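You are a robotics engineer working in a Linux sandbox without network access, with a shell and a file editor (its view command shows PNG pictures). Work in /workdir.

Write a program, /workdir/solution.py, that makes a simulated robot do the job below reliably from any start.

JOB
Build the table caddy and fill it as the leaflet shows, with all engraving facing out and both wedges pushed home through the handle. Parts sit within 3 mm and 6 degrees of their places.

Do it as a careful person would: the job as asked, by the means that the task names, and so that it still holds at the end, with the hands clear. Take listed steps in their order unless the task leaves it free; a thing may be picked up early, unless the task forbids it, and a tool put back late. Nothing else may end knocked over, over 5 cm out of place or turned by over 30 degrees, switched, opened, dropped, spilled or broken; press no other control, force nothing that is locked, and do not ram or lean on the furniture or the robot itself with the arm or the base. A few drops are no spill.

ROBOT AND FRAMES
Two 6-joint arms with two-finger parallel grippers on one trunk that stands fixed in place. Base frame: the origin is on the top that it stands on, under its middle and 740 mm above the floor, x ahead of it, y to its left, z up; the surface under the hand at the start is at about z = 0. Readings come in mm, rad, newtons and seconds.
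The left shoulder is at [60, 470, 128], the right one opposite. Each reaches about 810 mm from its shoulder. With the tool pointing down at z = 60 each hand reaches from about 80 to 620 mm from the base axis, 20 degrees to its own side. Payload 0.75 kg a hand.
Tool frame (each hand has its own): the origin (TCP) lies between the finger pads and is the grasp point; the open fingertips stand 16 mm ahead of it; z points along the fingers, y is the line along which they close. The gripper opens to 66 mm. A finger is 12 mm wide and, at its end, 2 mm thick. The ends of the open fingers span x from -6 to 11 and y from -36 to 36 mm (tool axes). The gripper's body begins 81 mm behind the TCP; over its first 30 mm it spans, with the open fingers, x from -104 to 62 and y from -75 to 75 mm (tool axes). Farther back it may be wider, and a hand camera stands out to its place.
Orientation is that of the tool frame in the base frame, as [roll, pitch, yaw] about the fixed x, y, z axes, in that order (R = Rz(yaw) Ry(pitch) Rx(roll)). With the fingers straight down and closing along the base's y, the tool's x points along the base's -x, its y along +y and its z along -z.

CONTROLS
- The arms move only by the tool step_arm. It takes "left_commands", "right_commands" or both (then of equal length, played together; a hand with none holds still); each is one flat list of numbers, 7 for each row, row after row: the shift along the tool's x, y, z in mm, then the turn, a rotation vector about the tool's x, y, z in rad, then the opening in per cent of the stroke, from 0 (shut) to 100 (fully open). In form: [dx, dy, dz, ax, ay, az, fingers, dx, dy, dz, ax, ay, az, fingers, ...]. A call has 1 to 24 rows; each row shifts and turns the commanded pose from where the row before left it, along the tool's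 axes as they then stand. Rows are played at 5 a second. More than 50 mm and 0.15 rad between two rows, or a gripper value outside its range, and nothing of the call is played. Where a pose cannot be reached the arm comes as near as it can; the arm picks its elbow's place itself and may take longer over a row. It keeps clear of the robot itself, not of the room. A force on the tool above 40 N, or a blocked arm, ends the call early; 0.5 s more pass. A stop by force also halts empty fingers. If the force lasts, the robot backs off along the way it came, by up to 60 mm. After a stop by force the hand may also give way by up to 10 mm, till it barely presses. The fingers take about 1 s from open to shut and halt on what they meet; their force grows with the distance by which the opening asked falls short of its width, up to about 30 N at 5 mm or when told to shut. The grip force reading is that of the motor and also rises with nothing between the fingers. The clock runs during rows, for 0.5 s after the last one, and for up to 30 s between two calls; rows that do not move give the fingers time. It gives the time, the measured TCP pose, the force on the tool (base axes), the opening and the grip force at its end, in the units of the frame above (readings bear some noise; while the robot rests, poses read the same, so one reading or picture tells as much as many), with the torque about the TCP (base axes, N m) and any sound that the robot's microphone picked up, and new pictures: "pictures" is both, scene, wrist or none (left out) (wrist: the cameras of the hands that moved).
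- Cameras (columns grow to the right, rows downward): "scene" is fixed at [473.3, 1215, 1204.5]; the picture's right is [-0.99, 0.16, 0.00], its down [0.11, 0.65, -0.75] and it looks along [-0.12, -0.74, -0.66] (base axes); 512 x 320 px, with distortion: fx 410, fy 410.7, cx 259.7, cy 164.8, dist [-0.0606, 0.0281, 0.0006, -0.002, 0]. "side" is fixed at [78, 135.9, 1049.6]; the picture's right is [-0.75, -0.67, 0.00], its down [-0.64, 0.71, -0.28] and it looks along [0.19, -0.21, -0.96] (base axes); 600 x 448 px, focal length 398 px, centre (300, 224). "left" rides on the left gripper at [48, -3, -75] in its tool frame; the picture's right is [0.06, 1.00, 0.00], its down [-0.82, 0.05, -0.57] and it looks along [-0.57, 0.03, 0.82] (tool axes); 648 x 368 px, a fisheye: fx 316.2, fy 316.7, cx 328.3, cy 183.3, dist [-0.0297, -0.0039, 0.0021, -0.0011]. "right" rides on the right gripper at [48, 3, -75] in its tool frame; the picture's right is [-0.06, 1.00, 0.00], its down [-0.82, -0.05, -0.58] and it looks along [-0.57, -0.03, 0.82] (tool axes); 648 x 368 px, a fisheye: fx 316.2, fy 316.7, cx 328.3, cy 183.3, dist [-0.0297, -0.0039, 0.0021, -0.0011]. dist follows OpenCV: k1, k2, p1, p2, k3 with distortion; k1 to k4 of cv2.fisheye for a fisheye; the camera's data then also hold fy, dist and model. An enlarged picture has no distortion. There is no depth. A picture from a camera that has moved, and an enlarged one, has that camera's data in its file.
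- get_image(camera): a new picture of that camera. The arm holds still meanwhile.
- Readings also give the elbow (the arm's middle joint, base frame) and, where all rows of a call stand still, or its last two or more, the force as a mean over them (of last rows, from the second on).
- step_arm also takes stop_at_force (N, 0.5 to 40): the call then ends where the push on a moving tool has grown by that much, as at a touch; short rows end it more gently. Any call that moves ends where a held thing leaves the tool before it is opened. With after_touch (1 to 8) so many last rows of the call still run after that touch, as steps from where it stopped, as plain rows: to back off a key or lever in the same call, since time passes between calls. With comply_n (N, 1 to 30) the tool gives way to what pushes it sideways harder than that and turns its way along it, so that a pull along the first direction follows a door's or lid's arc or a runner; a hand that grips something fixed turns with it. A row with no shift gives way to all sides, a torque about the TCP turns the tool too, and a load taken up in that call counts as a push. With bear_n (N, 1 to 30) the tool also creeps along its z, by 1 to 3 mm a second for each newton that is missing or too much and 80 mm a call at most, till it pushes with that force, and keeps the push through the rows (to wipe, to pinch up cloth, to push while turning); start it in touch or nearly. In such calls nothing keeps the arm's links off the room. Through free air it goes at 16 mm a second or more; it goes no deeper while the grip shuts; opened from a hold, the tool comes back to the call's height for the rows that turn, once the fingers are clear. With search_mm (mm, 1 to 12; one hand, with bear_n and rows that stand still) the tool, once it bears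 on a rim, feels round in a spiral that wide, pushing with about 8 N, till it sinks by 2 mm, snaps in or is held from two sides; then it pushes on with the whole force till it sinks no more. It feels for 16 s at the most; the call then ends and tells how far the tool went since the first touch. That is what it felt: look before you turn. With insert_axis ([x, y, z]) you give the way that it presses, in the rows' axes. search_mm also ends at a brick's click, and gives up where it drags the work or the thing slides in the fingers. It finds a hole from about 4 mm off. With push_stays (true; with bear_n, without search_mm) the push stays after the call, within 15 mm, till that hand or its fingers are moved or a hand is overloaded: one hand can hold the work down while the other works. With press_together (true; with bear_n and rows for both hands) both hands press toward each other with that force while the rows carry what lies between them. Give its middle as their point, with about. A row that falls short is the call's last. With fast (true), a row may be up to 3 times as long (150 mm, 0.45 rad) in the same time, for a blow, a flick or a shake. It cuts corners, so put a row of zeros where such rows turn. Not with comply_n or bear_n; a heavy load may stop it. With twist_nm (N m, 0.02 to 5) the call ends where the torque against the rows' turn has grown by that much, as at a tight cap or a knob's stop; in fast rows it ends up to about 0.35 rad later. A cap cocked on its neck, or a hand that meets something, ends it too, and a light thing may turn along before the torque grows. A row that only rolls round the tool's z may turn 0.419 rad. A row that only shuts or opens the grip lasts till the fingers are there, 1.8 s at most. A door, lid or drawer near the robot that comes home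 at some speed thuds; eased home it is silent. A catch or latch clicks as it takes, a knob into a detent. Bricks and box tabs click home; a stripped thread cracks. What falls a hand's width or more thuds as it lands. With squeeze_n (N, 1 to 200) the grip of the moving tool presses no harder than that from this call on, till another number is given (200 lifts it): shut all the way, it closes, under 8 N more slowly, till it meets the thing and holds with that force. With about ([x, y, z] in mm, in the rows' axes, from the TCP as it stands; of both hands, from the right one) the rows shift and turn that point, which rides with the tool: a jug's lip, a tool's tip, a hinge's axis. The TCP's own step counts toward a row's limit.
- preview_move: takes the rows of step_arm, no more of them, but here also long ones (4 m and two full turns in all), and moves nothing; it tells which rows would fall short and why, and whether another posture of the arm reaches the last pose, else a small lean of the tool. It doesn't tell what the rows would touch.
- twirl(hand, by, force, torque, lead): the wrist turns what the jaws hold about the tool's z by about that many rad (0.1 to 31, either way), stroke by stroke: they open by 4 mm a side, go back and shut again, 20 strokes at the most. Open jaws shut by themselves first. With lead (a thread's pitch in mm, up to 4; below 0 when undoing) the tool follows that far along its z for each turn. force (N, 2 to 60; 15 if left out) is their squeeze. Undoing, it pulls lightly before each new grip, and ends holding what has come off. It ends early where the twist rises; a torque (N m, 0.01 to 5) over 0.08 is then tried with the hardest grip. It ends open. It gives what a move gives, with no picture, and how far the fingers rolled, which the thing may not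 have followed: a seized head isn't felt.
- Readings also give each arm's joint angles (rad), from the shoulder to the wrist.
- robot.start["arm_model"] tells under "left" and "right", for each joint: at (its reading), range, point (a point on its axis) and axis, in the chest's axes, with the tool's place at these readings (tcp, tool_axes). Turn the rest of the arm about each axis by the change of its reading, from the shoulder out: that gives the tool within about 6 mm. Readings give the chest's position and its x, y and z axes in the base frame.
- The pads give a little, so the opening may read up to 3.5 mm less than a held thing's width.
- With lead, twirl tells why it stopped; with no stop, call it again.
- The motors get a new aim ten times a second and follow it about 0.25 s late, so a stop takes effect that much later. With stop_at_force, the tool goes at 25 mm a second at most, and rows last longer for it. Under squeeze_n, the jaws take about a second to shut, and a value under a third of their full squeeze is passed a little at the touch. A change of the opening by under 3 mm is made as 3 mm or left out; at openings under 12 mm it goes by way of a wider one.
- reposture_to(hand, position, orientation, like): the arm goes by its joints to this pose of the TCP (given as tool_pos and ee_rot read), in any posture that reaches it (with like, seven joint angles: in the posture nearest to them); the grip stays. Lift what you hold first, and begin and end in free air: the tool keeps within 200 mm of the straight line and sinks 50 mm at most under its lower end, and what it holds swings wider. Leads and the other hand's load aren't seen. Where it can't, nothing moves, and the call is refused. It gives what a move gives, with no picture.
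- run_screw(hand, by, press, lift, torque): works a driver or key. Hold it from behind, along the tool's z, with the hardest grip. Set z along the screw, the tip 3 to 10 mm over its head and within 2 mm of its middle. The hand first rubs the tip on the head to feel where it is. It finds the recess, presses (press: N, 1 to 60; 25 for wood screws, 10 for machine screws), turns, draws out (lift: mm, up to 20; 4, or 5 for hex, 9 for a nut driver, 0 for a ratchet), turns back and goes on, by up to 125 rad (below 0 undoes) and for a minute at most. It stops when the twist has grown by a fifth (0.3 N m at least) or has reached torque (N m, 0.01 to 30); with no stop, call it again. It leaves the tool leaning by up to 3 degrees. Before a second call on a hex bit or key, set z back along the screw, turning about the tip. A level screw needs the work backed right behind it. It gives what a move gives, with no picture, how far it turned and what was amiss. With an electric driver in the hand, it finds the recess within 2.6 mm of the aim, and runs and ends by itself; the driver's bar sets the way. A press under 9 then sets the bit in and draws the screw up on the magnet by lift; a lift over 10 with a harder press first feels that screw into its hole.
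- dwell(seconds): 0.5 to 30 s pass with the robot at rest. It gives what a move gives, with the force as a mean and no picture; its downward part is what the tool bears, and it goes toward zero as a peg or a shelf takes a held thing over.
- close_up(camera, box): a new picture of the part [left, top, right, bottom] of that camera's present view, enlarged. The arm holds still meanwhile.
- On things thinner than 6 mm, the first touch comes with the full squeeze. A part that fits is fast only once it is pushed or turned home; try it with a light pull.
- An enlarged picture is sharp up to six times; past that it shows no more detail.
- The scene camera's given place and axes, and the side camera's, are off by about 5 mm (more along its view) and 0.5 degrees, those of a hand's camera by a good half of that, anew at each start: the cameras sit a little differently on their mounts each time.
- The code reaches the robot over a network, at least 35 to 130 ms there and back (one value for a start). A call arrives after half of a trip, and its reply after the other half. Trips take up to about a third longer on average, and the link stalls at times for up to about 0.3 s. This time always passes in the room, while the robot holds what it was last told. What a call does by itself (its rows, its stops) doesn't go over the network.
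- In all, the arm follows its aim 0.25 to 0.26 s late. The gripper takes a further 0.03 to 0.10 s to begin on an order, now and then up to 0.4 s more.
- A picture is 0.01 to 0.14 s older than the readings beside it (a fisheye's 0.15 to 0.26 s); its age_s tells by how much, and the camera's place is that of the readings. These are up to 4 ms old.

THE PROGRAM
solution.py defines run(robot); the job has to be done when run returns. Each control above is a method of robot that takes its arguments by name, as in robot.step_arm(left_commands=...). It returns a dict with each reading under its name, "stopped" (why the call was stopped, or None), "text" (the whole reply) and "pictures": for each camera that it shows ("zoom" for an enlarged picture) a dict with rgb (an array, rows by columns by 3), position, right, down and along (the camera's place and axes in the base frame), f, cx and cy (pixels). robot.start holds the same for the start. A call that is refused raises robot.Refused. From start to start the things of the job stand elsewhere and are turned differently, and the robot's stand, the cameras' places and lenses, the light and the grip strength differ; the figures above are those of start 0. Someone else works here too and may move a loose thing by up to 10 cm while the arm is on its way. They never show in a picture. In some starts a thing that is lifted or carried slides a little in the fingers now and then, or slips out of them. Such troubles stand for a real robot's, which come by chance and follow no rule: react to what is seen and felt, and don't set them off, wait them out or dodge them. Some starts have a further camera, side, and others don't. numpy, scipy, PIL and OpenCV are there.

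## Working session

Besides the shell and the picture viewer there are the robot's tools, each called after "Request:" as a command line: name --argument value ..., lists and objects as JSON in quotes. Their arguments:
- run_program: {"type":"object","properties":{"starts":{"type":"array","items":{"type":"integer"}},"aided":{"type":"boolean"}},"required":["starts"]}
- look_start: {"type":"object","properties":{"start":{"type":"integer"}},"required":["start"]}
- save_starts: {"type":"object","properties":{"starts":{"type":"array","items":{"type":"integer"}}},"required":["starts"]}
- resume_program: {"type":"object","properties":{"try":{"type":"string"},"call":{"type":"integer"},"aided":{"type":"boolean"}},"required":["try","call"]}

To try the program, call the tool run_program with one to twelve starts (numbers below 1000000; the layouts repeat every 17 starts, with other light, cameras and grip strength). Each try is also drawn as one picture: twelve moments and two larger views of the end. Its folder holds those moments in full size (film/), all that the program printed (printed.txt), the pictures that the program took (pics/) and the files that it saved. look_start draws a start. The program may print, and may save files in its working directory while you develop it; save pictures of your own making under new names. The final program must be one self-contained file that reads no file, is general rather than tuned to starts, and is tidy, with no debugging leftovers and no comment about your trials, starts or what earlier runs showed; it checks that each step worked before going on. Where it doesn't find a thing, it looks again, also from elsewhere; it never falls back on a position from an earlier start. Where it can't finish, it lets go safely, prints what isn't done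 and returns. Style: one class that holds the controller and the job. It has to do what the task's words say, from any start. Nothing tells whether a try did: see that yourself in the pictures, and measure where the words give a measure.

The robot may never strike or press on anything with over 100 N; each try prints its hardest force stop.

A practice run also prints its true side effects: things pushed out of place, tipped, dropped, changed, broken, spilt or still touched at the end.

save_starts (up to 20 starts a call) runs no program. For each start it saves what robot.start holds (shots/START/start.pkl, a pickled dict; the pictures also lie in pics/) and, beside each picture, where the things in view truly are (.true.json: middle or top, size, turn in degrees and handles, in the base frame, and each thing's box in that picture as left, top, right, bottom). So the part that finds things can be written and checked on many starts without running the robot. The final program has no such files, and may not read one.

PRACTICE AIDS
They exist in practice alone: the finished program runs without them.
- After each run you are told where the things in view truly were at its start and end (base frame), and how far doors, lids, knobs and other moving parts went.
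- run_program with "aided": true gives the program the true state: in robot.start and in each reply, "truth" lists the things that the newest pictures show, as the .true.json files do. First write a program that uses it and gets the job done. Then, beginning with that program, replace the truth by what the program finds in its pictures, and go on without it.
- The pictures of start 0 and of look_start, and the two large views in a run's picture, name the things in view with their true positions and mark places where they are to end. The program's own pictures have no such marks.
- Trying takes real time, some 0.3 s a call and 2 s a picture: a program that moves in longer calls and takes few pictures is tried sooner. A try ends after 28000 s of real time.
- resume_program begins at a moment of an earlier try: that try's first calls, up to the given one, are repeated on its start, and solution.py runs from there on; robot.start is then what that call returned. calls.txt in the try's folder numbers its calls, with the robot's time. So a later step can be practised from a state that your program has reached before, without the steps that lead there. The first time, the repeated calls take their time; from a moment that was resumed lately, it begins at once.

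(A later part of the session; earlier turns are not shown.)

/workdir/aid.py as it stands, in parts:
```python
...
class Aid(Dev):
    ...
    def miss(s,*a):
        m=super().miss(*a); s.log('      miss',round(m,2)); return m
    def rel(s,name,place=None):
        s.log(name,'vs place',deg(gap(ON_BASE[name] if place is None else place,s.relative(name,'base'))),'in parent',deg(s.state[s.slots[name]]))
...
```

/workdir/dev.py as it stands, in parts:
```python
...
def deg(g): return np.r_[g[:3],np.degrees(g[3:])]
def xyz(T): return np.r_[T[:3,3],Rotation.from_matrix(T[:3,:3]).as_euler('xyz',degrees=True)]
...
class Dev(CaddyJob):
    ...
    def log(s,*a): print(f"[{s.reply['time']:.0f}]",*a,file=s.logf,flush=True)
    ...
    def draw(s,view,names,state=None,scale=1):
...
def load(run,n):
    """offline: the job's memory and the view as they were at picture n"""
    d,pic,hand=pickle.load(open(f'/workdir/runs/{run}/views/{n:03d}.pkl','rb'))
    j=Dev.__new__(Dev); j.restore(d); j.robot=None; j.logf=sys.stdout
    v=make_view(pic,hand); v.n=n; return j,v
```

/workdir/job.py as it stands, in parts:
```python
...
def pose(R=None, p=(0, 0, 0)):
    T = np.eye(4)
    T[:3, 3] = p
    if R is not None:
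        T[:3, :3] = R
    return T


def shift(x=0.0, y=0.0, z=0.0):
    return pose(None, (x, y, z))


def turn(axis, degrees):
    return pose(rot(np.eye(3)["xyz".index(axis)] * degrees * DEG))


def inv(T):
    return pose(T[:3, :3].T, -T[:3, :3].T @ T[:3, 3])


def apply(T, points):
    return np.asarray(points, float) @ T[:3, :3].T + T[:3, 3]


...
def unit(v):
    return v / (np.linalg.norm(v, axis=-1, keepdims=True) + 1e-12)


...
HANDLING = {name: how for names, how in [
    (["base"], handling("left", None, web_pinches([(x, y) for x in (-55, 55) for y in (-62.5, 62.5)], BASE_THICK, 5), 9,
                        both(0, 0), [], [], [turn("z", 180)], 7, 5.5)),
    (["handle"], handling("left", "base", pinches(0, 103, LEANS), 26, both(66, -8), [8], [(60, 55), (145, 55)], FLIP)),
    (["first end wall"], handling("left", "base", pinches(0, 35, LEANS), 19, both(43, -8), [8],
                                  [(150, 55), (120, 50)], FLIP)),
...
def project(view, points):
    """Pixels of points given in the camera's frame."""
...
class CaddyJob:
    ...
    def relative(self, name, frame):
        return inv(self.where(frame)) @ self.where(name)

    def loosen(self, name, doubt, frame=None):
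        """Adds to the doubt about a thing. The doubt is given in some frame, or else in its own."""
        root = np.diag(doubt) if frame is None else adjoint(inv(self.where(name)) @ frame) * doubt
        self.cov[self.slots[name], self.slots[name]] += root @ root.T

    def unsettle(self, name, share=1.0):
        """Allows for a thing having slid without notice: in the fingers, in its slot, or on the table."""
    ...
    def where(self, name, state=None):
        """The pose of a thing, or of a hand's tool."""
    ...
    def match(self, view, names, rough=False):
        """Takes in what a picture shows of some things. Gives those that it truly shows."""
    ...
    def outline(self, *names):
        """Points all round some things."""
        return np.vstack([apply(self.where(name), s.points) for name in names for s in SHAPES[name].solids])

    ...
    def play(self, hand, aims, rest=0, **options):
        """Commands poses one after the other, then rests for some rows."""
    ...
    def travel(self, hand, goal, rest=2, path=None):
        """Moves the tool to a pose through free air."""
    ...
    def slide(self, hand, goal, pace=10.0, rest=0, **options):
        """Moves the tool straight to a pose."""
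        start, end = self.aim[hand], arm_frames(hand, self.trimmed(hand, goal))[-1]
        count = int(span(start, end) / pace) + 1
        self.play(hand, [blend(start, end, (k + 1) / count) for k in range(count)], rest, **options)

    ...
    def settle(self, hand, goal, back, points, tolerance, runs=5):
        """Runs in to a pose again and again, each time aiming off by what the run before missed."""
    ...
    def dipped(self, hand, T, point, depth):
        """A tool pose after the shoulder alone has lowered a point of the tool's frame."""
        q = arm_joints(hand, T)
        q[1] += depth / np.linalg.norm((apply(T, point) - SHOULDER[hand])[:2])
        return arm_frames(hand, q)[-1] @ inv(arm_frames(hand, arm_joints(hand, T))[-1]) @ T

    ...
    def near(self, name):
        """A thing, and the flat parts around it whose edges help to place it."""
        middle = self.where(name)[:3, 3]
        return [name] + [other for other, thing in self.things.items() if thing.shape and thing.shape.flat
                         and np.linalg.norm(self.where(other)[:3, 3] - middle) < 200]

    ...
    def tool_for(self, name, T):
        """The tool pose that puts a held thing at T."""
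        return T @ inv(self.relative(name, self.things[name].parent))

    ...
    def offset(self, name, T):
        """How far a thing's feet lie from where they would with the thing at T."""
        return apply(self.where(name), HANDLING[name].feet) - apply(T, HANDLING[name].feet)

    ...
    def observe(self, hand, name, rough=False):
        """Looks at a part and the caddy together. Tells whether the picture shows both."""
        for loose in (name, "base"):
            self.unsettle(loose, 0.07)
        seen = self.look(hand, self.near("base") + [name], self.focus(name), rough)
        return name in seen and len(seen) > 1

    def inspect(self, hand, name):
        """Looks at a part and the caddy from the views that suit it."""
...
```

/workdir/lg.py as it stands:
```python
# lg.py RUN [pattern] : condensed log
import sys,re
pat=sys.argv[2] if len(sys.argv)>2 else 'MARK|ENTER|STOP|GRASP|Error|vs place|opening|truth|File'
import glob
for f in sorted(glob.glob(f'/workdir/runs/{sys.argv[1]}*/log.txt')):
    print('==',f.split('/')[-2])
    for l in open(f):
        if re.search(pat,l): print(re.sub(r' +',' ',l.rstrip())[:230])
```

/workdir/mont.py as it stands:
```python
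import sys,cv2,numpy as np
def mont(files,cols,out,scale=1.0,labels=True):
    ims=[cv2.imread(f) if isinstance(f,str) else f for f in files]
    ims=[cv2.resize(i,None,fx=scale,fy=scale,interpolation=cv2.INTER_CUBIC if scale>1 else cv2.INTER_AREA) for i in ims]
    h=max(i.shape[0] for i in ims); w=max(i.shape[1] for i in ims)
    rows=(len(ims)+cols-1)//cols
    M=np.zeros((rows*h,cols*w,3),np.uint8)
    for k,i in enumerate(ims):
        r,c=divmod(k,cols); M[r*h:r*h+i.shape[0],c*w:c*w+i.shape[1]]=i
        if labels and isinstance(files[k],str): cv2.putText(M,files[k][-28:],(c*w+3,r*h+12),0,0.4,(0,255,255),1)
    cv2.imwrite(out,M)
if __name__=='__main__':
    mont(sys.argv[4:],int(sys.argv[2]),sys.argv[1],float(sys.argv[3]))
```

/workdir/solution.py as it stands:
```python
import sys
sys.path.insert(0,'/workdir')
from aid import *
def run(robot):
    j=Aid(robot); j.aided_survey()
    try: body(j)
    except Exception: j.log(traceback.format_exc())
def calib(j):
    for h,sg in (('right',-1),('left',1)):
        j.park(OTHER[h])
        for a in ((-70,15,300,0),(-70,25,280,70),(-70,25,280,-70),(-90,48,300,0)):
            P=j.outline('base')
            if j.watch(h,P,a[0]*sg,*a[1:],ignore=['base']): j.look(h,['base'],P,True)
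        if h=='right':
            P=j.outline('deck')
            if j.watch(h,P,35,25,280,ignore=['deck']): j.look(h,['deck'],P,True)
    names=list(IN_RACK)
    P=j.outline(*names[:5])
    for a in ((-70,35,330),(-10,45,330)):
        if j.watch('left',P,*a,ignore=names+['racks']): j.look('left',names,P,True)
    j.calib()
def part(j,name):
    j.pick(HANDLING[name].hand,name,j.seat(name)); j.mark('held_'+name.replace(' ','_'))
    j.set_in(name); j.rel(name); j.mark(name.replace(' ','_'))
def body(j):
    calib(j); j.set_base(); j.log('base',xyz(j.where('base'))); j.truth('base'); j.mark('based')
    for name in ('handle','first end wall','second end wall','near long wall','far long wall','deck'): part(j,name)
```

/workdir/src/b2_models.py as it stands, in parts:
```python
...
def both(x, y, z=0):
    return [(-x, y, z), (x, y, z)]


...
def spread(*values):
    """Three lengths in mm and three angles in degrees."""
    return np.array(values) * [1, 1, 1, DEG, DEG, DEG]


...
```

```bash
cd /workdir && python3 lg.py 026 'MARK|ENTER|STOP|GRASP|Error|vs place|opening|truth|watch|realign' | cut -c1-200 | grep -v 'watch.*(-70\|watch.*(70' | head -120
```

```text
== 026_start0
[26] watch right (90, 48, 300, 0) True got 90 48 297
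[30] watch right (35, 25, 280) True got 36 25 275
[51] watch left (-90, 48, 300, 0) True got -90 48 297
[59] watch left (-10, 45, 330) True got -9 44 362
[81] opening 6.1 29.8
[92] realign left 2.0 False
[99] realign left 1.7 False
[99] truth caddy base [236.0, 8.0, 5.0] 180.0 0
[99] MARK based call 45
[99] GRASP handle 11.6 q [-30. 21. 78. 0. 80. 60.] [-69. 29. 67. 0. 84. -68.] z [ 0.01 -0. -1. ] [ 0. 0. -1.] 0.0s
[114] opening 4.8 30.4
[115] MARK held_handle call 53
[126] watch right (60, 55, 320) True got 50 52 323
[135] watch right (145, 55, 320) True got 144 55 320
[170] ENTER handle 8 False [ 0.73 -1.25 -0.26 0.73 -2.09 0.36] F [0.3, 2.6, 7.8]
[178] ENTER handle 8 False [-0.26 0.4 -1.17 -0.25 -0. 0.67] F [-0.7, 5.2, 7.6]
[228] ENTER handle 8 False [ 0.99 -0.03 -0.65 0.99 -0.39 0.57] F [0.0, 4.3, 6.7]
[280] ENTER handle 8 False [ 0.74 -0.47 -1.55 0.75 -1.61 0.51] F [1.4, 2.6, 6.3]
[324] ENTER handle 8 True [-2. 2.36 -7.38 -2. 2.48 -6.34] F [0.9, 2.3, 0.7]
[331] handle vs place [-0.05 -0.22 0.05 -0.15 0.05 0.07] in parent [-0.05 -0.22 0.04 -0.15 0.05 0.07]
[331] MARK handle call 153
[338] GRASP first end wall -2.5 q [-39. -13. 139. -23. 43. 67.] [-54. 28. 85. -15. 52. 43.] z [ 0. -0.34 -0.94] [-0. -0.34 -0.94] 0.1s
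[339] realign left 1.5 False
[358] opening 4.4 30.0
[359] MARK held_first_end_wall call 166
[370] watch right (150, 55, 320) True got 118 54 334
[372] watch right (120, 50, 320) True got 120 50 319
[435] ENTER first end wall 8 False [ 3.1 -0.84 -0.13 2.43 -0.84 -0.31] F [-3.7, 6.6, 7.6]
[440] ENTER first end wall 8 False [-0.44 0.68 -1.78 -1.11 0.68 -2.23] F [-1.7, 4.2, 6.2]
[462] ENTER first end wall 8 False [ 0.59 -0.03 -0.13 -0.14 -0.03 -0.49] F [-3.6, 5.5, 7.5]
[512] ENTER first end wall 8 False [ 1.04 -0.34 -0.01 0.44 -0.35 -0.11] F [-3.3, 6.4, 7.7]
[572] ENTER first end wall 8 False [ 3.87 -2.3 -0.16 3.51 -2.31 -0.15] F [0.4, 0.0, 7.6]
[588] ENTER first end wall 8 False [ 1.11 -0.4 0.05 0.44 -0.43 -0.26] F [-2.0, 4.2, 8.2]
 raise RuntimeError(f"the {name} doesn't go in")
RuntimeError: the first end wall doesn't go in
== 026_start14
[24] watch right (90, 48, 300, 0) True got 90 48 298
[28] watch right (35, 25, 280) True got 35 25 275
[48] watch left (-90, 48, 300, 0) True got -91 48 297
[57] watch left (-10, 45, 330) True got -9 44 364
[75] opening 6.0 32.8
[87] realign left 6.0 False
[94] truth caddy base [229.0, 9.0, 5.0] -177.0 0
[94] MARK based call 44
[94] GRASP handle 11.6 q [-30. 20. 80. 0. 79. 60.] [-70. 28. 69. -0. 83. -73.] z [ 0.01 -0. -1. ] [ 0. -0. -1.] 0.0s
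[109] opening 4.8 32.9
[110] MARK held_handle call 52
[119] watch right (60, 55, 320) True got 48 55 322
[133] watch right (145, 55, 320) True got 143 53 319
[150] ENTER handle 8 False [-0.22 -0.72 -0.39 -0.22 -0.66 0.35] F [-0.4, 4.5, 5.9]
[158] ENTER handle 8 False [ 0.79 -0.64 -0.34 0.78 -0.43 0.42] F [-1.0, 5.7, 6.6]
[175] ENTER handle 8 False [ 1.92 -1.71 0.07 1.92 -1.78 0.35] F [1.1, 0.1, 9.6]
[205] ENTER handle 8 False [ 0.66 -1.67 -0.39 0.65 -1.27 0.7 ] F [0.2, 1.8, 8.2]
[249] ENTER handle 8 False [ 2.22 -1.56 0.18 2.23 -1.74 0.71] F [-0.2, 5.3, 7.1]
[262] ENTER handle 8 False [-0.21 -1.03 -0.16 -0.21 -0.99 0.86] F [-1.3, 5.4, 5.5]
 raise RuntimeError(f"the {name} doesn't go in")
RuntimeError: the handle doesn't go in
== 026_start3
[25] watch right (90, 48, 300, 0) True got 90 48 301
[29] watch right (35, 25, 280) True got 35 25 279
[50] watch left (-90, 48, 300, 0) True got -91 49 293
[58] watch left (-10, 45, 330) True got -10 45 361
[80] opening 6.0 32.8
[90] realign left 6.6 False
[97] truth caddy base [224.0, 7.0, 5.0] -3.0 0
[97] MARK based call 44
[97] GRASP handle 11.7 q [-39. 18. 83. 0. 78. 51.] [-70. 28. 68. 0. 83. -67.] z [ 0.01 -0. -1. ] [ 0. -0. -1.] 0.0s
[110] opening 4.8 33.4
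[112] MARK held_handle call 52
[122] watch right (60, 55, 320) True got 61 55 321
[130] watch right (145, 55, 320) True got 148 57 328
[166] ENTER handle 8 False [ 0.74 -1.04 -0.36 0.71 -1.69 0.41] F [-1.7, 5.7, 6.3]
[180] ENTER handle 8 False [ 0.36 -0.1 -0.92 0.32 -1.12 0.34] F [-0.8, 2.8, 6.6]
[210] ENTER handle 8 True [-1.87 1.92 -8.8 -1.88 1.52 -7.37] F [-1.1, 3.6, 0.7]
[216] handle vs place [ 0.07 -0.28 0.08 -0.06 0.05 0.04] in parent [ 0.07 -0.28 0.08 -0.06 0.05 0.04]
[216] MARK handle call 103
[223] GRASP first end wall -2.6 q [-56. -13. 139. -18. 38. 46.] [-56. 28. 85. -15. 52. 45.] z [ 0. -0.34 -0.94] [-0.02 -0.34 -0.94] 0.1s
[224] realign left 0.4 False
[239] opening 4.4 33.3
[241] MARK held_first_end_wall call 114
[252] watch right (150, 55, 320) True got 134 46 309
[255] watch right (120, 50, 320) True got 121 51 316
[282] ENTER first end wall 8 False [ 0.21 -0.41 -1.13 -0.14 -0.4 -1.25] F [0.0, 3.0, 9.1]
[287] ENTER first end wall 8 False [ 0.24 -0.48 -0.37 0.43 -0.49 -0.17] F [-1.4, 4.0, 6.5]
[314] ENTER first end wall 8 False [ 1.34 -0.55 0.29 0.87 -0.53 0.27] F [-2.5, 4.5, 8.7]
[361] ENTER first end wall 8 False [ 1.32 -1.4 0.05 1.09 -1.39 0.12] F [0.1, 2.8, 8.9]
[391] ENTER first end wall 8 True [-0.55 0.82 -5.78 -0.68 0.82 -6.4 ] F [-0.7, 1.5, 1.2]
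[397] first end wall vs place [-0.24 0.02 -0.01 0.05 0.07 -0.06] in parent [-0.24 0.02 -0.01 0.05 0.07 -0.06]
[397] MARK first_end_wall call 191
[402] GRASP second end wall -2.3 q [-46. -6. 133. -21. 41. 58.] [-80. 13. 109. -7. 39. 18.] z [ 0. -0.34 -0.94] [-0.02 -0.34 -0.94] 0.1s
[404] realign left 0.3 False
[417] opening 4.4 33.1
[418] MARK held_second_end_wall call 201
[427] watch right (120, 50, 320) True got 120 50 327
[433] watch right (60, 55, 320) True got 56 56 319
[478] ENTER second end wall 8 True [ 0.17 1.52 -5.94 0.04 1.51 -6.46] F [1.6, -0.2, 2.2]
[487] second end wall vs place [-0. -0. -0. -0. -0. 0.] in parent [0. 0. 0. 0. 0. 0.]
[487] MARK second_end_wall call 231
[491] GRASP near long wall 11.5 q [-43. 15. 101. 0. 63. 46.] [-70. 22. 93. 0. 66. 107.] z [ 0.01 -0. -1. ] [ 0. -0. -1.] 0.0s
[492] realign left 0.1 False
[507] opening 4.4 32.7
[508] MARK held_near_long_wall call 241
[517] watch right (100, 25, 320) True got 103 32 348
[524] watch right (150, 35, 320) True got 132 36 339
[540] ENTER near long wall 50.0 True [-0.15 0.67 -6.84 -0.16 0.74 -6.37] F [-0.3, 0.0, 1.2]
[561] ENTER near long wall 8 True [-0.65 0.82 -5.73 -0.63 0.35 -5.81] F [-0.1, 0.8, 3.0]
[569] near long wall vs place [ 0.24 -0.53 -0.04 0.21 -0.01 -0.1 ] in parent [ 0.24 -0.53 -0.04 0.21 -0.01 -0.1 ]
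[569] MARK near_long_wall call 269
 raise RuntimeError(f"no room to handle the {name}")
RuntimeError: no room to handle the far long wall
```

```bash
cd /workdir && grep -E 'ENTER|vs place' runs/023_start0/log.txt | cut -c1-110 | head -50; echo; awk '/held_handle/{f=1} f' runs/026_start0/log.txt | head -48 | sed 's/  */ /g' | cut -c1-170
```

```text
[122] handle vs place [-3.33 29.39  1.2   0.61  0.56 -0.64] in parent [ 0.83  2.06 -0.22  0.45 -0.09  0.19]
[130] handle vs place [-2.3  28.05  1.61  0.76  0.39 -0.39] in parent [ 0.83  1.81 -0.27  0.81 -0.1   0.32]
[156] ENTER handle 8 0 True
[156] handle vs place [ 0.8   1.21  1.38 -0.51 -0.08  0.13] in parent [ 1.02  1.8  -0.37  0.91 -0.13  0.3 ]
[158] handle vs place [ 0.39 -0.53 -2.12  0.   -0.07  0.03] in parent [ 1.02  1.8  -0.37  0.91 -0.13  0.3 ]
[164] handle vs place [ 0.04 -0.3   0.   -0.14  0.02  0.01] in parent [ 0.04 -0.3   0.   -0.14  0.02  0.01]
[199] first end wall vs place [-3.99 27.05 -0.99  0.11 -0.53 -0.25] in parent [ 0.18  0.61 -0.17 -0.15 -0.1   
[202] first end wall vs place [-4.43 26.84 -1.41  0.11 -0.49 -0.18] in parent [-0.68  0.23 -0.23 -0.14 -0.05  
[217] ENTER first end wall 8 0 False
[217] first end wall vs place [ 0.51  8.92 -0.82  0.35 -0.35  0.23] in parent [-0.66  0.23 -0.24 -0.12 -0.1   
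[228] ENTER first end wall 8 1 True
[228] first end wall vs place [-0.08  2.33  0.32 -0.03 -0.34 -0.59] in parent [-0.74  0.21 -0.25 -0.13 -0.04  
[229] first end wall vs place [ 0.57  0.2  -0.45  0.13 -0.29 -0.42] in parent [-0.74  0.21 -0.25 -0.13 -0.04  
[234] first end wall vs place [ 0.01 -0.37 -0.03 -0.05 -0.02 -0.04] in parent [ 0.01 -0.37 -0.03 -0.05 -0.02 -
[267] second end wall vs place [-1.35 20.36 -0.61  0.29 -0.68 -0.96] in parent [ 1.21  1.46  0.09 -0.08 -0.25 
[270] second end wall vs place [-0.96 21.05 -0.81  0.29 -0.56 -0.8 ] in parent [ 1.73  2.04 -0.   -0.17 -0.17 
[300] ENTER second end wall 8 0 True
[300] second end wall vs place [-0.65  1.62  0.13  0.    0.35 -0.59] in parent [ 1.7   1.76  0.02 -0.13 -0.19 
[302] second end wall vs place [ 0.09  0.14 -0.02  0.21  0.31 -0.3 ] in parent [ 1.7   1.76  0.02 -0.13 -0.19 
[308] second end wall vs place [-0.   -0.23 -0.12  0.07  0.04  0.01] in parent [-0.   -0.23 -0.12  0.07  0.04 
[347] second long wall vs place [-4.46 68.41  2.36 -0.53 -0.17 -0.31] in parent [ 0.28  1.28 -0.03 -0.22 -0.37
[353] second long wall vs place [-4.27 68.31  1.81 -0.48  0.01 -0.15] in parent [ 0.34  1.4   0.01 -0.28 -0.11
[363] ENTER second long wall 50 0 True
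[363] second long wall vs place [ 0.74 43.12  1.27 -0.42 -0.   -0.01] in parent [ 0.48  1.48 -0.02 -0.23 -0.11
[366] second long wall vs place [ 0.4  16.08  0.62  0.04 -0.08 -0.28] in parent [ 0.46  1.47 -0.02 -0.23 -0.1 
[387] ENTER second long wall 8 0 True
[387] second long wall vs place [ 0.2   2.41  0.71 -0.36  0.01  0.12] in parent [ 0.48  1.5  -0.01 -0.21 -0.08
[388] second long wall vs place [-0.    1.14  0.19 -0.13  0.02  0.01] in parent [ 0.48  1.5  -0.01 -0.21 -0.08
[393] second long wall vs place [ 0.   -0.78 -0.04  0.15  0.    0.01] in parent [ 0.   -0.78 -0.04  0.15  0.  
[430] first long wall vs place [ 4.47 69.24 -2.22  0.62 -0.29  0.18] in parent [ 1.57  1.33 -0.04  0.28  0.13 
[434] first long wall vs place [ 4.42 68.89 -2.11  0.47 -0.34  0.25] in parent [ 1.51  1.25 -0.09  0.13 -0.01 
[469] ENTER first long wall 50 0 True
[469] first long wall vs place [-0.8  40.84 -1.87  0.96 -0.03 -0.17] in parent [ 1.49  1.14 -0.07  0.   -0.02 
[472] first long wall vs place [-0.09 13.65  0.41  0.36  0.03  0.05] in parent [ 1.36  1.25 -0.08  0.04 -0.02 
[522] ENTER first long wall 8 0 True
[522] first long wall vs place [-0.08  3.65 -0.73  0.32 -0.22  0.2 ] in parent [ 1.13  1.01 -0.05 -0.08 -0.09 
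[523] first long wall vs place [-0.08  2.07 -0.52  0.21 -0.22  0.2 ] in parent [ 1.13  1.01 -0.05 -0.08 -0.09 
[529] first long wall vs place [ 0.01 -0.36  0.02 -0.07  0.   -0.1 ] in parent [ 0.01 -0.36  0.02 -0.07  0.   

[115] MARK held_handle call 53
[126] watch right (60, 55, 320) True got 50 52 323
[126] fit 15 right rough {'base': (0.97, 477), 'handle': (0.93, 272)} 0.25s
[135] watch right (145, 55, 320) True got 144 55 320
[135] fit 16 right {'base': (0.98, 469), 'handle': (0.95, 314)} 0.10s
[138] run left err [ 1.03 1.95 -7.13] [ 0.51 0.42 -0.08] q [ 0.28 0.27 0.91 -0.21 -0.55 0.38] F [1.0, 0.0, 1.0]
[138] miss 2.68
[141] run left err [ 0.32 -0.37 2.3 ] [ 0.44 -0.02 -0.07] q [-0.05 0.37 -1.06 0.18 1.09 0. ] F [0.7, -1.4, 1.5]
[141] miss 1.19
[144] run left err [ 1.43 -0.17 2.04] [ 0.04 -0.08 -0.18] q [ 0.12 0.12 -0.59 0.08 0.48 0.29] F [0.5, -0.1, 1.2]
[144] miss 1.55
[146] run left err [-0.07 -1.57 0.07] [-0.18 0.16 -0.18] q [ 0.02 0.23 -0.39 -0.22 0.05 0.22] F [0.6, -0.7, 1.9]
[146] miss 2.2
[149] run left err [-0.35 1.02 -2.17] [0.04 0.06 0.34] q [ 0.02 -0.15 0.67 -0.03 -0.46 -0.32] F [0.7, 0.0, 0.7]
[149] miss 1.01
[152] run left err [ 1.45 0.22 -0.05] [-0.08 -0.01 0.22] q [ 0.17 0.01 -0.01 -0.02 -0.08 -0.05] F [-1.4, 1.9, -0.1]
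[152] miss 1.5
[152] fit 17 right {'base': (0.97, 454), 'handle': (0.99, 301)} 0.09s
[152] miss 0.76
[155] run left err [ 0.09 0.75 -0.7 ] [ 0.34 -0.13 0.02] q [-0.06 0.08 0. 0.25 0.19 -0.1 ] F [-0.5, 2.7, 0.1]
[155] miss 1.46
[158] run left err [-1.43 -0.72 0.43] [ 0.06 -0.01 -0.21] q [-0.2 0.07 -0.2 0.04 0.18 0.01] F [0.2, -0.2, 1.1]
[158] miss 1.61
[160] run left err [ 0.21 0.36 -1.45] [-0.17 -0.01 -0.09] q [ 0.06 -0.15 0.53 -0.05 -0.54 0.16] F [2.4, -2.2, 1.1]
[160] miss 0.54
[163] run left err [ 0.4 -0.42 1.17] [-0.28 -0.01 -0.21] q [ 0.06 -0.11 -0.04 -0.1 -0.12 0.28] F [1.0, -1.1, 2.3]
[163] miss 1.04
[166] run left err [-0.62 -0.72 1.73] [0.06 0.05 0.02] q [-0.09 0.13 -0.54 -0.02 0.49 -0.11] F [1.1, -0.1, 1.9]
[166] miss 0.9
[169] run left err [ 0.19 -0.05 -0.68] [ 0.18 -0.02 -0.09] q [-0.01 0.16 -0.14 0.08 0.13 0.07] F [0.0, 0.7, 0.3]
[169] miss 0.42
[169] fit 18 right {'base': (0.98, 462), 'handle': (0.99, 299)} 0.10s
[169] miss 0.57
[170] fit 19 right {'base': (0.98, 458), 'handle': (0.98, 297)} 0.09s
[170] ENTER handle 8 False [ 0.73 -1.25 -0.26 0.73 -2.09 0.36] F [0.3, 2.6, 7.8]
[173] run left err [0.42 0.17 1.32] [-0.06 0.04 0.25] q [ 0.08 -0.06 -0.16 -0.06 0.18 -0.16] F [0.8, -0.4, 1.8]
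[173] miss 0.63
[176] run left err [ 0.01 0.07 -0.28] [-0.06 -0.13 0.14] q [-0.04 -0.09 0.2 0.1 -0.21 -0.19] F [-0.3, 0.0, 2.3]
[176] miss 0.46
[176] fit 20 right {'base': (0.96, 459), 'handle': (0.98, 302)} 0.10s
[176] miss 0.41
[178] fit 21 right {'base': (0.96, 462), 'handle': (0.97, 299)} 0.09s
[178] ENTER handle 8 False [-0.26 0.4 -1.17 -0.25 -0. 0.67] F [-0.7, 5.2, 7.6]
[181] run left err [-0.53 -0.47 0.11] [ 0.06 -0.09 0.07] q [-0.12 0.07 -0.14 0.11 0.1 -0.2 ] F [0.2, -1.4, 1.3]
[181] miss 0.52
[184] run left err [ 0.18 0.42 -0.31] [ 0.17 -0.1 0.07] q [-0.03 0.03 0.01 0.16 0.09 -0.11] F [0.2, -0.4, 0.3]
[184] miss 0.93
[187] run left err [-0.62 -0.16 -0.38] [-0.17 -0.03 0.18] q [-0.07 -0.13 0.29 -0.02 -0.32 -0.25] F [1.0, -1.3, 1.6]
```

View /workdir/runs/026_start3/film.png

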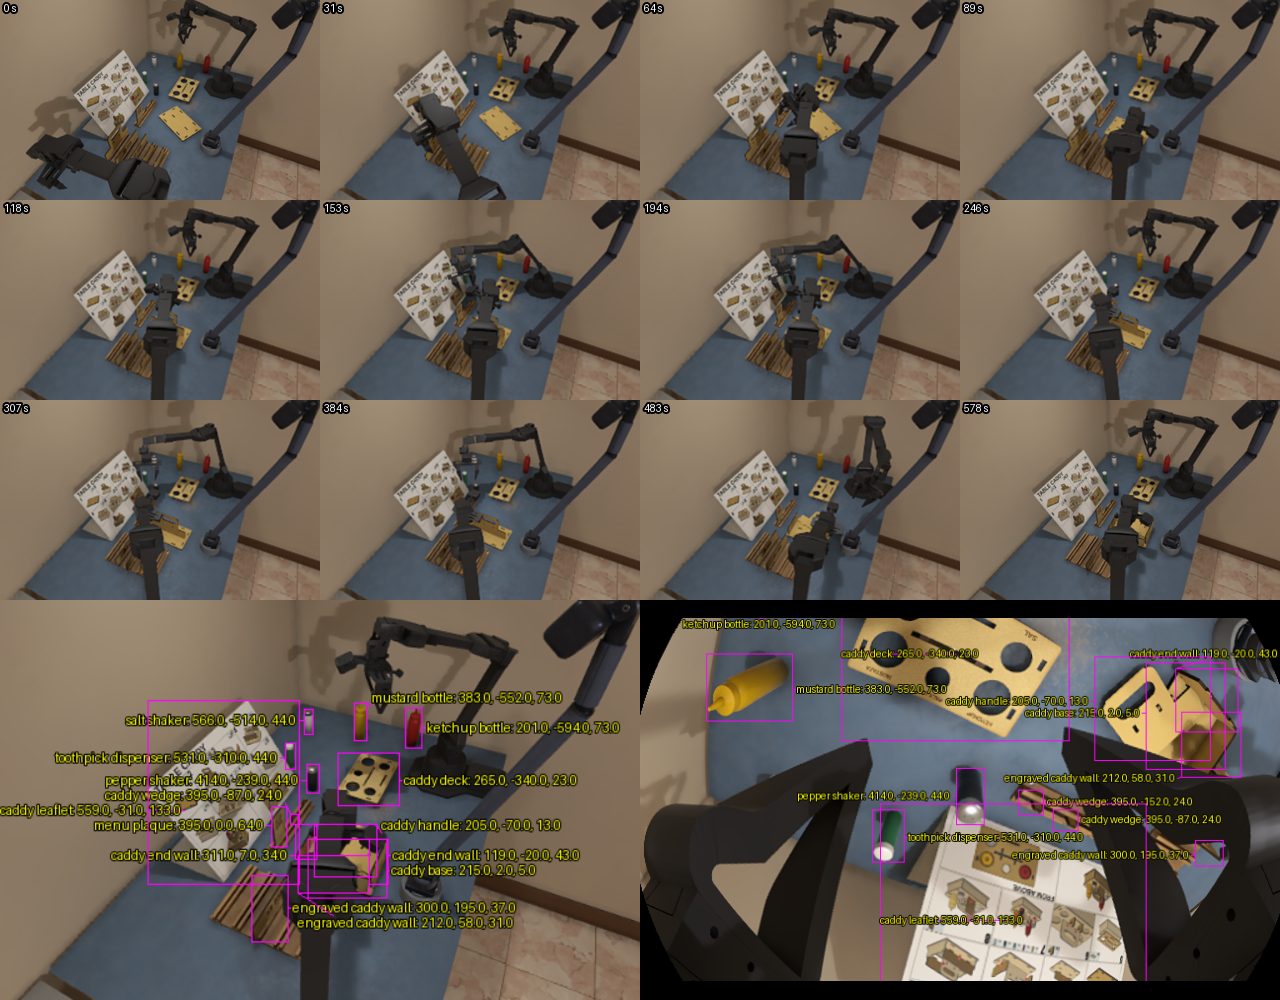

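```bash
cd /workdir && cat > crop.py <<'EOF'
# crop.py RUN name half n... : enlarged crops round a thing's feet, raw and with the fitted edges
import sys
from dev import *
from mont import mont
run,name,half=sys.argv[1],sys.argv[2],int(sys.argv[3]); ims=[]
for n in sys.argv[4:]:
    j,v=load(run,int(n)); j.log=lambda *a:None
    names=j.near('base')+[name]; j.unsettle(name,0.07); j.match(v,names)
    S=320/(2*half); raw=cv2.resize(v.rgb[...,::-1].clip(0,255).astype(np.uint8),None,fx=S,fy=S,interpolation=cv2.INTER_CUBIC); dr=j.draw(v,names,scale=S)
    for f in HANDLING[name].feet[:2]*[0.83,1,1]:
        p=(project(v,apply(inv(j.where(v.hand+' camera'))@j.where(name),f))+.5)*S
        for im in (raw,dr): ims.append(cv2.getRectSubPix(im,(320,320),tuple(p.tolist())))
mont(ims,4,'v/a.png',1)
EOF
python3 crop.py 026_start0 handle 45 20 21
```

```text
(no output)
```

View /workdir/v/a.png

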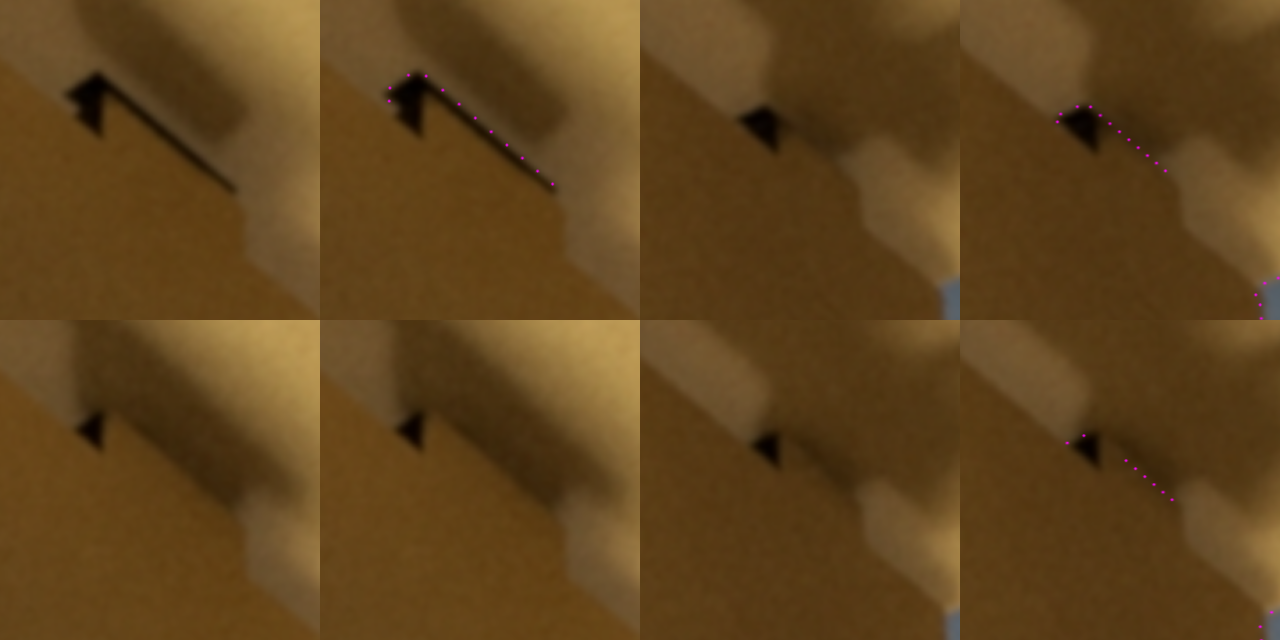

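```bash
cd /workdir && cat > exp1.py <<'EOF'
import sys
sys.path.insert(0,'/workdir')
from aid import *
MARK='/workdir/runs/%s/mark_held_handle.pkl'
def run(robot):
    j=Aid(robot,MARK%RUN)
    try: body(j)
    except Exception: j.log(traceback.format_exc())
def body(j):
    name,h,level='handle','left',8
    seat=lambda l: shift(z=l)@j.seat(name)
    def look(own=True):
        j.observe('right',name)
        if own: j.look(h,j.near('base'),j.outline('base'))
    def peek():
        st,cov=j.state.copy(),j.cov.copy()
        j.loosen(h+' play',spread(2,2,2,.5,.5,.5)); j.unsettle('base',0.4); j.observe('right',name,True)
        o=j.offset(name,seat(level)); j.state,j.cov=st,cov
        return o
    j.travel(h,j.tool_for(name,seat(level+25)))
    j.look(h,j.near('base'),j.outline('base'))
    j.inspect('right',name); j.rel(name)
    rng=np.random.default_rng(1); R=[]
    for trial in range(36):
        d=rng.uniform(-1.3,1.3,2)*[0.7,1]
        feet=apply(j.relative(name,h),HANDLING[name].feet)
        entry=j.tool_for(name,shift(*d)@seat(level-1)); above=j.dipped(h,entry,feet.mean(0),-4)
        back=18*unit(apply(above,feet.mean(0))-apply(entry,feet.mean(0)))
        j.settle(h,above,back,feet,0.9,3)
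        j.unsettle('base',0.3); look()
        o=j.offset(name,seat(level)); pred=o[:,:2]-np.outer(o[:,2]+0.5,back[:2]/back[2])
        a0=j.aim[h]; drop=o[:,2].max(); res=[]
        for stage in range(3):
            if stage==0: j.play(h,[j.dipped(h,a0,feet.mean(0),(drop+6)*s) for s in (.4,.7,1)],2)
            elif stage==1: j.play(h,[j.dipped(h,a0,feet.mean(0),drop+s) for s in (9,12)],2)
            else:
                c=j.dipped(h,a0,feet.mean(0),drop+9)
                j.play(h,[shift(x,y)@c for x,y in ((0,3),(0,5),(0,0),(0,-3),(0,-5),(0,0),(3,0),(0,0),(-3,0),(0,0))],2)
            kin=j.offset(name,seat(level)); p=peek(); res.append(p[:,2].max())
            j.log('T',trial,stage,'pred',pred.ravel(),'h',round(drop,1),'kin z',kin[:,2],'seen z',p[:,2],'F',j.reply['left_wrist_force'])
            if res[-1]<-2.5: break
        R.append((pred,res)); 
        j.play(h,[j.dipped(h,a0,feet.mean(0),s) for s in (0,-6,-12)],1)
        j.unsettle('base',0.5); j.look(h,j.near('base'),j.outline('base'),True); j.log('B',xyz(j.where('base')),deg(j.state[j.slots[name]]))
    pickle.dump(R,open('R.pkl','wb'))
EOF
(cat exp1.py; echo "RUN='026_start0'") > solution.py
```

```text
(no output)
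```

Request:
resume_program --try "026_start0" --call 53

```text
start 0: the program ran to its end; ended at 629 s after 408 calls; force stops 0; side effects: tc handle is still touched; picture: runs/027_start0/film.png
truly, at the start (base frame, mm): caddy base middle [244.0, -34.0, 5.0], turned 148.0 degrees; caddy end wall middle [240.0, 245.0, 40.0], turned -90.0 degrees; engraved caddy wall middle [350.0, 245.0, 37.0], turned -90.0 degrees; caddy end wall middle [295.0, 245.0, 40.0], turned -90.0 degrees; engraved caddy wall middle [405.0, 245.0, 37.0], turned -90.0 degrees; caddy handle middle [460.0, 245.0, 75.0], turned -90.0 degrees; ketchup bottle middle [156.0, -211.0, 73.0], turned -103.0 degrees; mustard bottle middle [430.0, -214.0, 73.0], turned -83.0 degrees; salt shaker middle [242.0, -450.0, 44.0], turned 36.0 degrees; pepper shaker middle [558.0, -278.0, 44.0], turned 161.0 degrees; toothpick dispenser middle [518.0, -362.0, 44.0], turned -139.0 degrees; caddy deck middle [315.0, -290.0, 23.0], turned -90.0 degrees; caddy wedge middle [445.0, -102.0, 24.0], turned -90.0 degrees; menu plaque middle [445.0, 50.0, 64.0], turned -90.0 degrees; caddy leaflet middle [600.0, 28.0, 133.0], turned -91.0 degrees
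truly, at the end (base frame, mm): caddy base middle [235.0, 7.0, 5.0], turned 180.0 degrees; caddy end wall middle [240.0, 245.0, 40.0], turned -90.0 degrees; engraved caddy wall middle [350.0, 245.0, 37.0], turned -90.0 degrees; caddy end wall middle [295.0, 245.0, 40.0], turned -90.0 degrees; engraved caddy wall middle [405.0, 245.0, 37.0], turned -90.0 degrees; caddy handle middle [234.0, 6.0, 80.0], turned 0.0 degrees; ketchup bottle middle [156.0, -211.0, 73.0], turned -103.0 degrees; mustard bottle middle [430.0, -214.0, 73.0], turned -83.0 degrees; salt shaker middle [242.0, -450.0, 44.0], turned 36.0 degrees; pepper shaker middle [558.0, -278.0, 44.0], turned 161.0 degrees; toothpick dispenser middle [518.0, -362.0, 44.0], turned -139.0 degrees; caddy deck middle [315.0, -290.0, 23.0], turned -90.0 degrees; caddy wedge middle [445.0, -37.0, 24.0], turned -90.0 degrees; caddy wedge middle [445.0, -102.0, 24.0], turned -90.0 degrees; menu plaque middle [445.0, 50.0, 64.0], turned -90.0 degrees; caddy leaflet middle [600.0, 28.0, 133.0], turned -91.0 degrees
```

```bash
cd /workdir && python3 - <<'EOF'
import pickle,numpy as np
np.set_printoptions(precision=1,suppress=True,linewidth=170,sign=' ',floatmode='fixed')
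R=pickle.load(open('runs/027_start0/R.pkl','rb'))
for k,(p,res) in sorted(enumerate(R),key=lambda t:t[1][0][:,1].mean()): print(k,'x',p[:1,0],'y',p[:,1],np.array(res))
EOF
grep '] B ' runs/027_start0/log.txt | awk 'NR%5==1' | sed 's/  */ /g'; grep 'fit.*left' runs/027_start0/log.txt | head -4;  grep '] T ' runs/027_start0/log.txt | head -14 | sed 's/  */ /g'
```

```text
3 x [ 0.8] y [-1.8 -1.9] [ 0.2  0.1  0.2]
30 x [ 0.3] y [-1.3 -2.0] [-6.2]
9 x [-1.0] y [-1.7 -1.3] [ 0.2  0.2  0.1]
18 x [-3.6] y [-1.8 -1.3] [ 0.4  0.3  0.3]
4 x [ 1.7] y [-1.3 -1.6] [ 0.2  0.2  0.3]
32 x [-0.5] y [-1.1 -1.2] [ 0.2  0.2  0.2]
10 x [-0.9] y [-1.4 -0.8] [ 0.1  0.2  0.6]
6 x [-1.2] y [-1.4 -0.7] [ 0.3  0.2  0.3]
19 x [-0.1] y [-1.0 -1.0] [ 0.2  0.3  0.4]
27 x [ 0.4] y [-0.7 -1.1] [-8.2]
22 x [-0.3] y [-1.0 -0.5] [ 0.3  0.2  0.2]
2 x [-1.0] y [-0.7 -0.8] [ 0.4  0.3  0.3]
28 x [-0.3] y [-0.9 -0.5] [ 0.1  0.1  0.3]
7 x [-1.6] y [-0.8 -0.4] [ 0.2  0.2  0.2]
12 x [ 0.7] y [-0.4 -0.4] [ 0.2  0.2  0.4]
33 x [-1.7] y [-0.6 -0.1] [ 0.1  0.1  0.1]
31 x [-0.0] y [-0.1 -0.4] [-6.4]
21 x [-0.4] y [-0.5  0.1] [-8.0]
35 x [-3.6] y [-0.5  0.3] [ 0.2  0.1 -0.1]
1 x [-0.4] y [ 0.5 -0.4] [-6.7]
29 x [ 2.4] y [ 0.2 -0.1] [ 0.2  0.3  0.4]
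15 x [ 5.1] y [ 0.7 -0.5] [ 0.8  0.9  0.9]
5 x [ 0.1] y [ 0.1  0.3] [-6.9]
24 x [-2.2] y [-0.1  0.8] [ 0.3  0.3  0.2]
17 x [ 0.7] y [ 1.1 -0.1] [-4.9]
25 x [-0.7] y [ 0.4  0.7] [-0.0 -0.1 -0.1]
26 x [-2.0] y [ 0.5  1.1] [-0.1 -0.2 -0.0]
11 x [ 3.2] y [ 1.4  0.5] [ 0.5  0.5  0.7]
8 x [-1.7] y [ 1.0  1.0] [-8.1]
20 x [-1.2] y [ 0.4  1.7] [ 0.5  0.5  0.3]
23 x [-0.3] y [ 1.7  1.4] [-8.0]
34 x [ 0.3] y [ 1.5  1.6] [-4.6]
14 x [-1.8] y [ 2.2  1.5] [ 0.4  0.5  0.5]
16 x [-4.5] y [ 2.1  2.8] [ 0.3  0.3  0.3]
13 x [ 3.0] y [ 3.6  2.0] [ 0.7  0.8  1.1]
0 x [ 1.4] y [ 3.0  3.0] [ 0.2  0.3  0.5]
[153] B [236.75 7.77 5.29 -0.03 0.03 179.54] [-1.77 1.55 2.3 -1.2 -0.1 0.16]
[210] B [236.31 7.78 5.3 -0.04 0.06 179.63] [-0.21 2.97 2.03 -1.07 -0.1 0.92]
[289] B [236.19 7.39 5.29 -0.05 0.07 179.68] [ 3.39 3.36 1.35 -0.72 -0.24 2.52]
[369] B [236.23 7.77 5.27 -0.04 0.07 179.66] [-4.91 7.48 5.96 -3.18 -0.26 -0.85]
[440] B [236.14 7.92 5.25 -0.04 0.08 179.65] [-2.1 10.49 6.69 -3.45 -0.4 0.07]
[502] B [236.21 7.11 5.26 -0.04 0.09 179.59] [ 1.74 11.43 6.14 -3.11 -0.6 1.74]
[570] B [236.06 6.82 5.26 -0.05 0.09 179.7 ] [ 1.1 14.07 6.3 -3.14 -0.62 1.68]
[629] B [236.08 6.87 5.26 -0.04 0.09 179.81] [ 6.18 13.85 5.82 -2.89 -0.81 3.78]
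[122] fit 15 left  {'base': (1.0, 73)} 0.04s
[144] fit 19 left  {'base': (0.99, 67)} 0.05s
[153] fit 23 left rough {'base': (0.99, 65)} 0.17s
[162] fit 25 left  {'base': (0.99, 69)} 0.04s
[146] T 0 0 pred [1.44 2.96 1.47 2.98] h 5.9 kin z [ 0.45 -0.38] seen z [0.17 0.15] F [1.5, -0.3, 10.1]
[148] T 0 1 pred [1.44 2.96 1.47 2.98] h 5.9 kin z [ 0.27 -0.56] seen z [0.3 0.09] F [-1.2, 4.8, 12.9]
[151] T 0 2 pred [1.44 2.96 1.47 2.98] h 5.9 kin z [ 0.08 -0.74] seen z [0.51 0.16] F [0.2, 2.5, 8.9]
[164] T 1 0 pred [-0.44 0.5 -0.43 -0.39] h 4.8 kin z [-7.42 -6.72] seen z [-7.4 -6.74] F [0.1, 1.1, 0.5]
[170] T 2 0 pred [-1.05 -0.68 -1.1 -0.82] h 3.4 kin z [-0.35 -0.11] seen z [-0.01 0.39] F [-0.8, 5.6, 6.3]
[172] T 2 1 pred [-1.05 -0.68 -1.1 -0.82] h 3.4 kin z [-0.51 -0.26] seen z [0.14 0.28] F [-0.2, 4.9, 12.7]
[175] T 2 2 pred [-1.05 -0.68 -1.1 -0.82] h 3.4 kin z [-0.62 -0.37] seen z [0.19 0.25] F [1.8, -2.1, 10.5]
[182] T 3 0 pred [ 0.8 -1.8 0.82 -1.92] h 5.3 kin z [-0.13 0.11] seen z [0. 0.23] F [-0.7, 5.5, 8.5]
[184] T 3 1 pred [ 0.8 -1.8 0.82 -1.92] h 5.3 kin z [-0.16 -0.17] seen z [ 0.07 -0.06] F [-1.3, 4.0, 13.8]
[187] T 3 2 pred [ 0.8 -1.8 0.82 -1.92] h 5.3 kin z [-0.54 -0.53] seen z [ 0.2 -0.15] F [2.6, -4.6, 14.3]
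[196] T 4 0 pred [ 1.71 -1.35 1.8 -1.59] h 2.9 kin z [ 0.55 -0.47] seen z [0.1 0.19] F [1.2, 2.4, 6.0]
[198] T 4 1 pred [ 1.71 -1.35 1.8 -1.59] h 2.9 kin z [ 0.82 -0.3 ] seen z [0.22 0.15] F [-1.8, 5.4, 11.7]
[202] T 4 2 pred [ 1.71 -1.35 1.8 -1.59] h 2.9 kin z [ 0.74 -1.01] seen z [0.33 0. ] F [2.7, -3.9, 11.9]
[208] T 5 0 pred [0.14 0.15 0.12 0.3 ] h 1.9 kin z [-8.3 -6.94] seen z [-8.02 -6.95] F [-0.9, 3.1, 0.3]
```

```bash
cd /workdir
cat > exp2.py <<'EOF'
import sys
sys.path.insert(0,'/workdir')
from aid import *
def run(robot):
    j=Aid(robot,MARK)
    try: body(j)
    except Exception: j.log(traceback.format_exc())
def body(j):
    name,h,level=NAME,'left',8
    F=np.array(both(FOOT,-8),float); HANDLING[name].feet=F
    seat=lambda l: shift(z=l)@j.seat(name)
    def look(rough=False):
        j.look(h,j.near('base'),j.outline('base'),rough); j.observe('right',name,rough)
    j.travel(h,j.tool_for(name,seat(level+25)))
    j.look(h,j.near('base'),j.outline('base'))
    j.inspect('right',name); j.rel(name)
    R=[]
    for trial in range(20):
        S=seat(0); sg=np.sign(S[:3,0]@(SHOULDER[h]-S[:3,3])); low=F[int(sg>0)]
        lean=shift(-sg*1.3)@pose(None,low)@turn('z',-sg*TILT)@pose(None,-low)
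        def hover():
            feet=apply(j.relative(name,h),F); foot=feet[int(sg>0)]
            entry=j.tool_for(name,seat(level-1)@lean); above=j.dipped(h,entry,foot,-4)
            return above,18*unit(apply(above,foot)-apply(entry,foot)),feet
        for k in range(3):
            j.settle(h,*hover(),0.8,5); look(); above,back,feet=hover()
            if j.miss(h,above,feet,back)<1.0: break
        o=j.offset(name,seat(level)); pred=(o-np.outer(o[:,2]+0.5,back/back[2]))@S[:3,[0,2]]*[sg,1]
        a0=j.aim[h]; drop=o[int(sg>0),2]; foot=feet[int(sg>0)]
        j.play(h,[j.dipped(h,a0,foot,(drop+PRESS)*s) for s in (.4,.7,1)],1)
        def state(): return (j.offset(name,seat(level))@S[:3,:3]*[sg,1,1])[int(sg>0)].round(1)
        trace=[state()]; d=sg*S[:3,0]
        for k in range(5):
            j.play(h,[shift(*(d*s-[0,0,s/3]))@j.aim[h] for s in (1.5,3)]); trace.append(state())
            if trace[-1][1]<-3 or trace[-1][0]>2.5: break
        j.unsettle('base',0.4); j.unsettle(name,0.3); look(True)
        o=j.offset(name,seat(level))
        j.log('T',trial,'pred',pred[int(sg>0)],'trace',*[t[:2] for t in trace],'seen',state(),o[:,2],'F',j.reply['left_wrist_force'])
        ok=o[:,2].min()<-2
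        if ok:
            j.slide(h,j.tool_for(name,seat(-2)),3,2); j.unsettle('base',0.4); j.unsettle(name,0.3); look(True)
            o=j.offset(name,seat(0)); j.log('T   level',o.ravel(),'F',j.reply['left_wrist_force'])
        j.slide(h,shift(z=16)@j.where(h),4,1)
        j.unsettle('base',0.5); j.unsettle(name,0.3); look(True); j.log('B',xyz(j.where('base')),deg(j.state[j.slots[name]]))
EOF
(cat exp2.py; echo "MARK='/workdir/runs/026_start0/mark_held_handle.pkl'; NAME='handle'; FOOT=67; TILT=4; PRESS=5") > solution.py
```

```text
(no output)
```

Request:
resume_program --try "026_start0" --call 53

```text
start 0: the program ran to its end; ended at 517 s after 338 calls; force stops 0; side effects: tc handle is still touched; picture: runs/028_start0/film.png
truly, at the start (base frame, mm): caddy base middle [244.0, -34.0, 5.0], turned 148.0 degrees; caddy end wall middle [240.0, 245.0, 40.0], turned -90.0 degrees; engraved caddy wall middle [350.0, 245.0, 37.0], turned -90.0 degrees; caddy end wall middle [295.0, 245.0, 40.0], turned -90.0 degrees; engraved caddy wall middle [405.0, 245.0, 37.0], turned -90.0 degrees; caddy handle middle [460.0, 245.0, 75.0], turned -90.0 degrees; ketchup bottle middle [156.0, -211.0, 73.0], turned -103.0 degrees; mustard bottle middle [430.0, -214.0, 73.0], turned -83.0 degrees; salt shaker middle [242.0, -450.0, 44.0], turned 36.0 degrees; pepper shaker middle [558.0, -278.0, 44.0], turned 161.0 degrees; toothpick dispenser middle [518.0, -362.0, 44.0], turned -139.0 degrees; caddy deck middle [315.0, -290.0, 23.0], turned -90.0 degrees; caddy wedge middle [445.0, -102.0, 24.0], turned -90.0 degrees; menu plaque middle [445.0, 50.0, 64.0], turned -90.0 degrees; caddy leaflet middle [600.0, 28.0, 133.0], turned -91.0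 degrees
truly, at the end (base frame, mm): caddy base middle [232.0, 44.0, 5.0], turned 179.0 degrees; caddy end wall middle [240.0, 245.0, 40.0], turned -90.0 degrees; engraved caddy wall middle [350.0, 245.0, 37.0], turned -90.0 degrees; caddy end wall middle [295.0, 245.0, 40.0], turned -90.0 degrees; engraved caddy wall middle [405.0, 245.0, 37.0], turned -90.0 degrees; caddy handle middle [231.0, 44.0, 72.0], turned -1.0 degrees; ketchup bottle middle [156.0, -211.0, 73.0], turned -103.0 degrees; mustard bottle middle [430.0, -214.0, 73.0], turned -83.0 degrees; salt shaker middle [242.0, -450.0, 44.0], turned 36.0 degrees; pepper shaker middle [558.0, -278.0, 44.0], turned 161.0 degrees; toothpick dispenser middle [518.0, -362.0, 44.0], turned -139.0 degrees; caddy deck middle [315.0, -290.0, 23.0], turned -90.0 degrees; caddy wedge middle [445.0, -37.0, 24.0], turned -90.0 degrees; caddy wedge middle [445.0, -102.0, 24.0], turned -90.0 degrees; menu plaque middle [445.0, 50.0, 64.0], turned -90.0 degrees; caddy leaflet middle [600.0, 28.0, 133.0], turned -91.0 degrees
```

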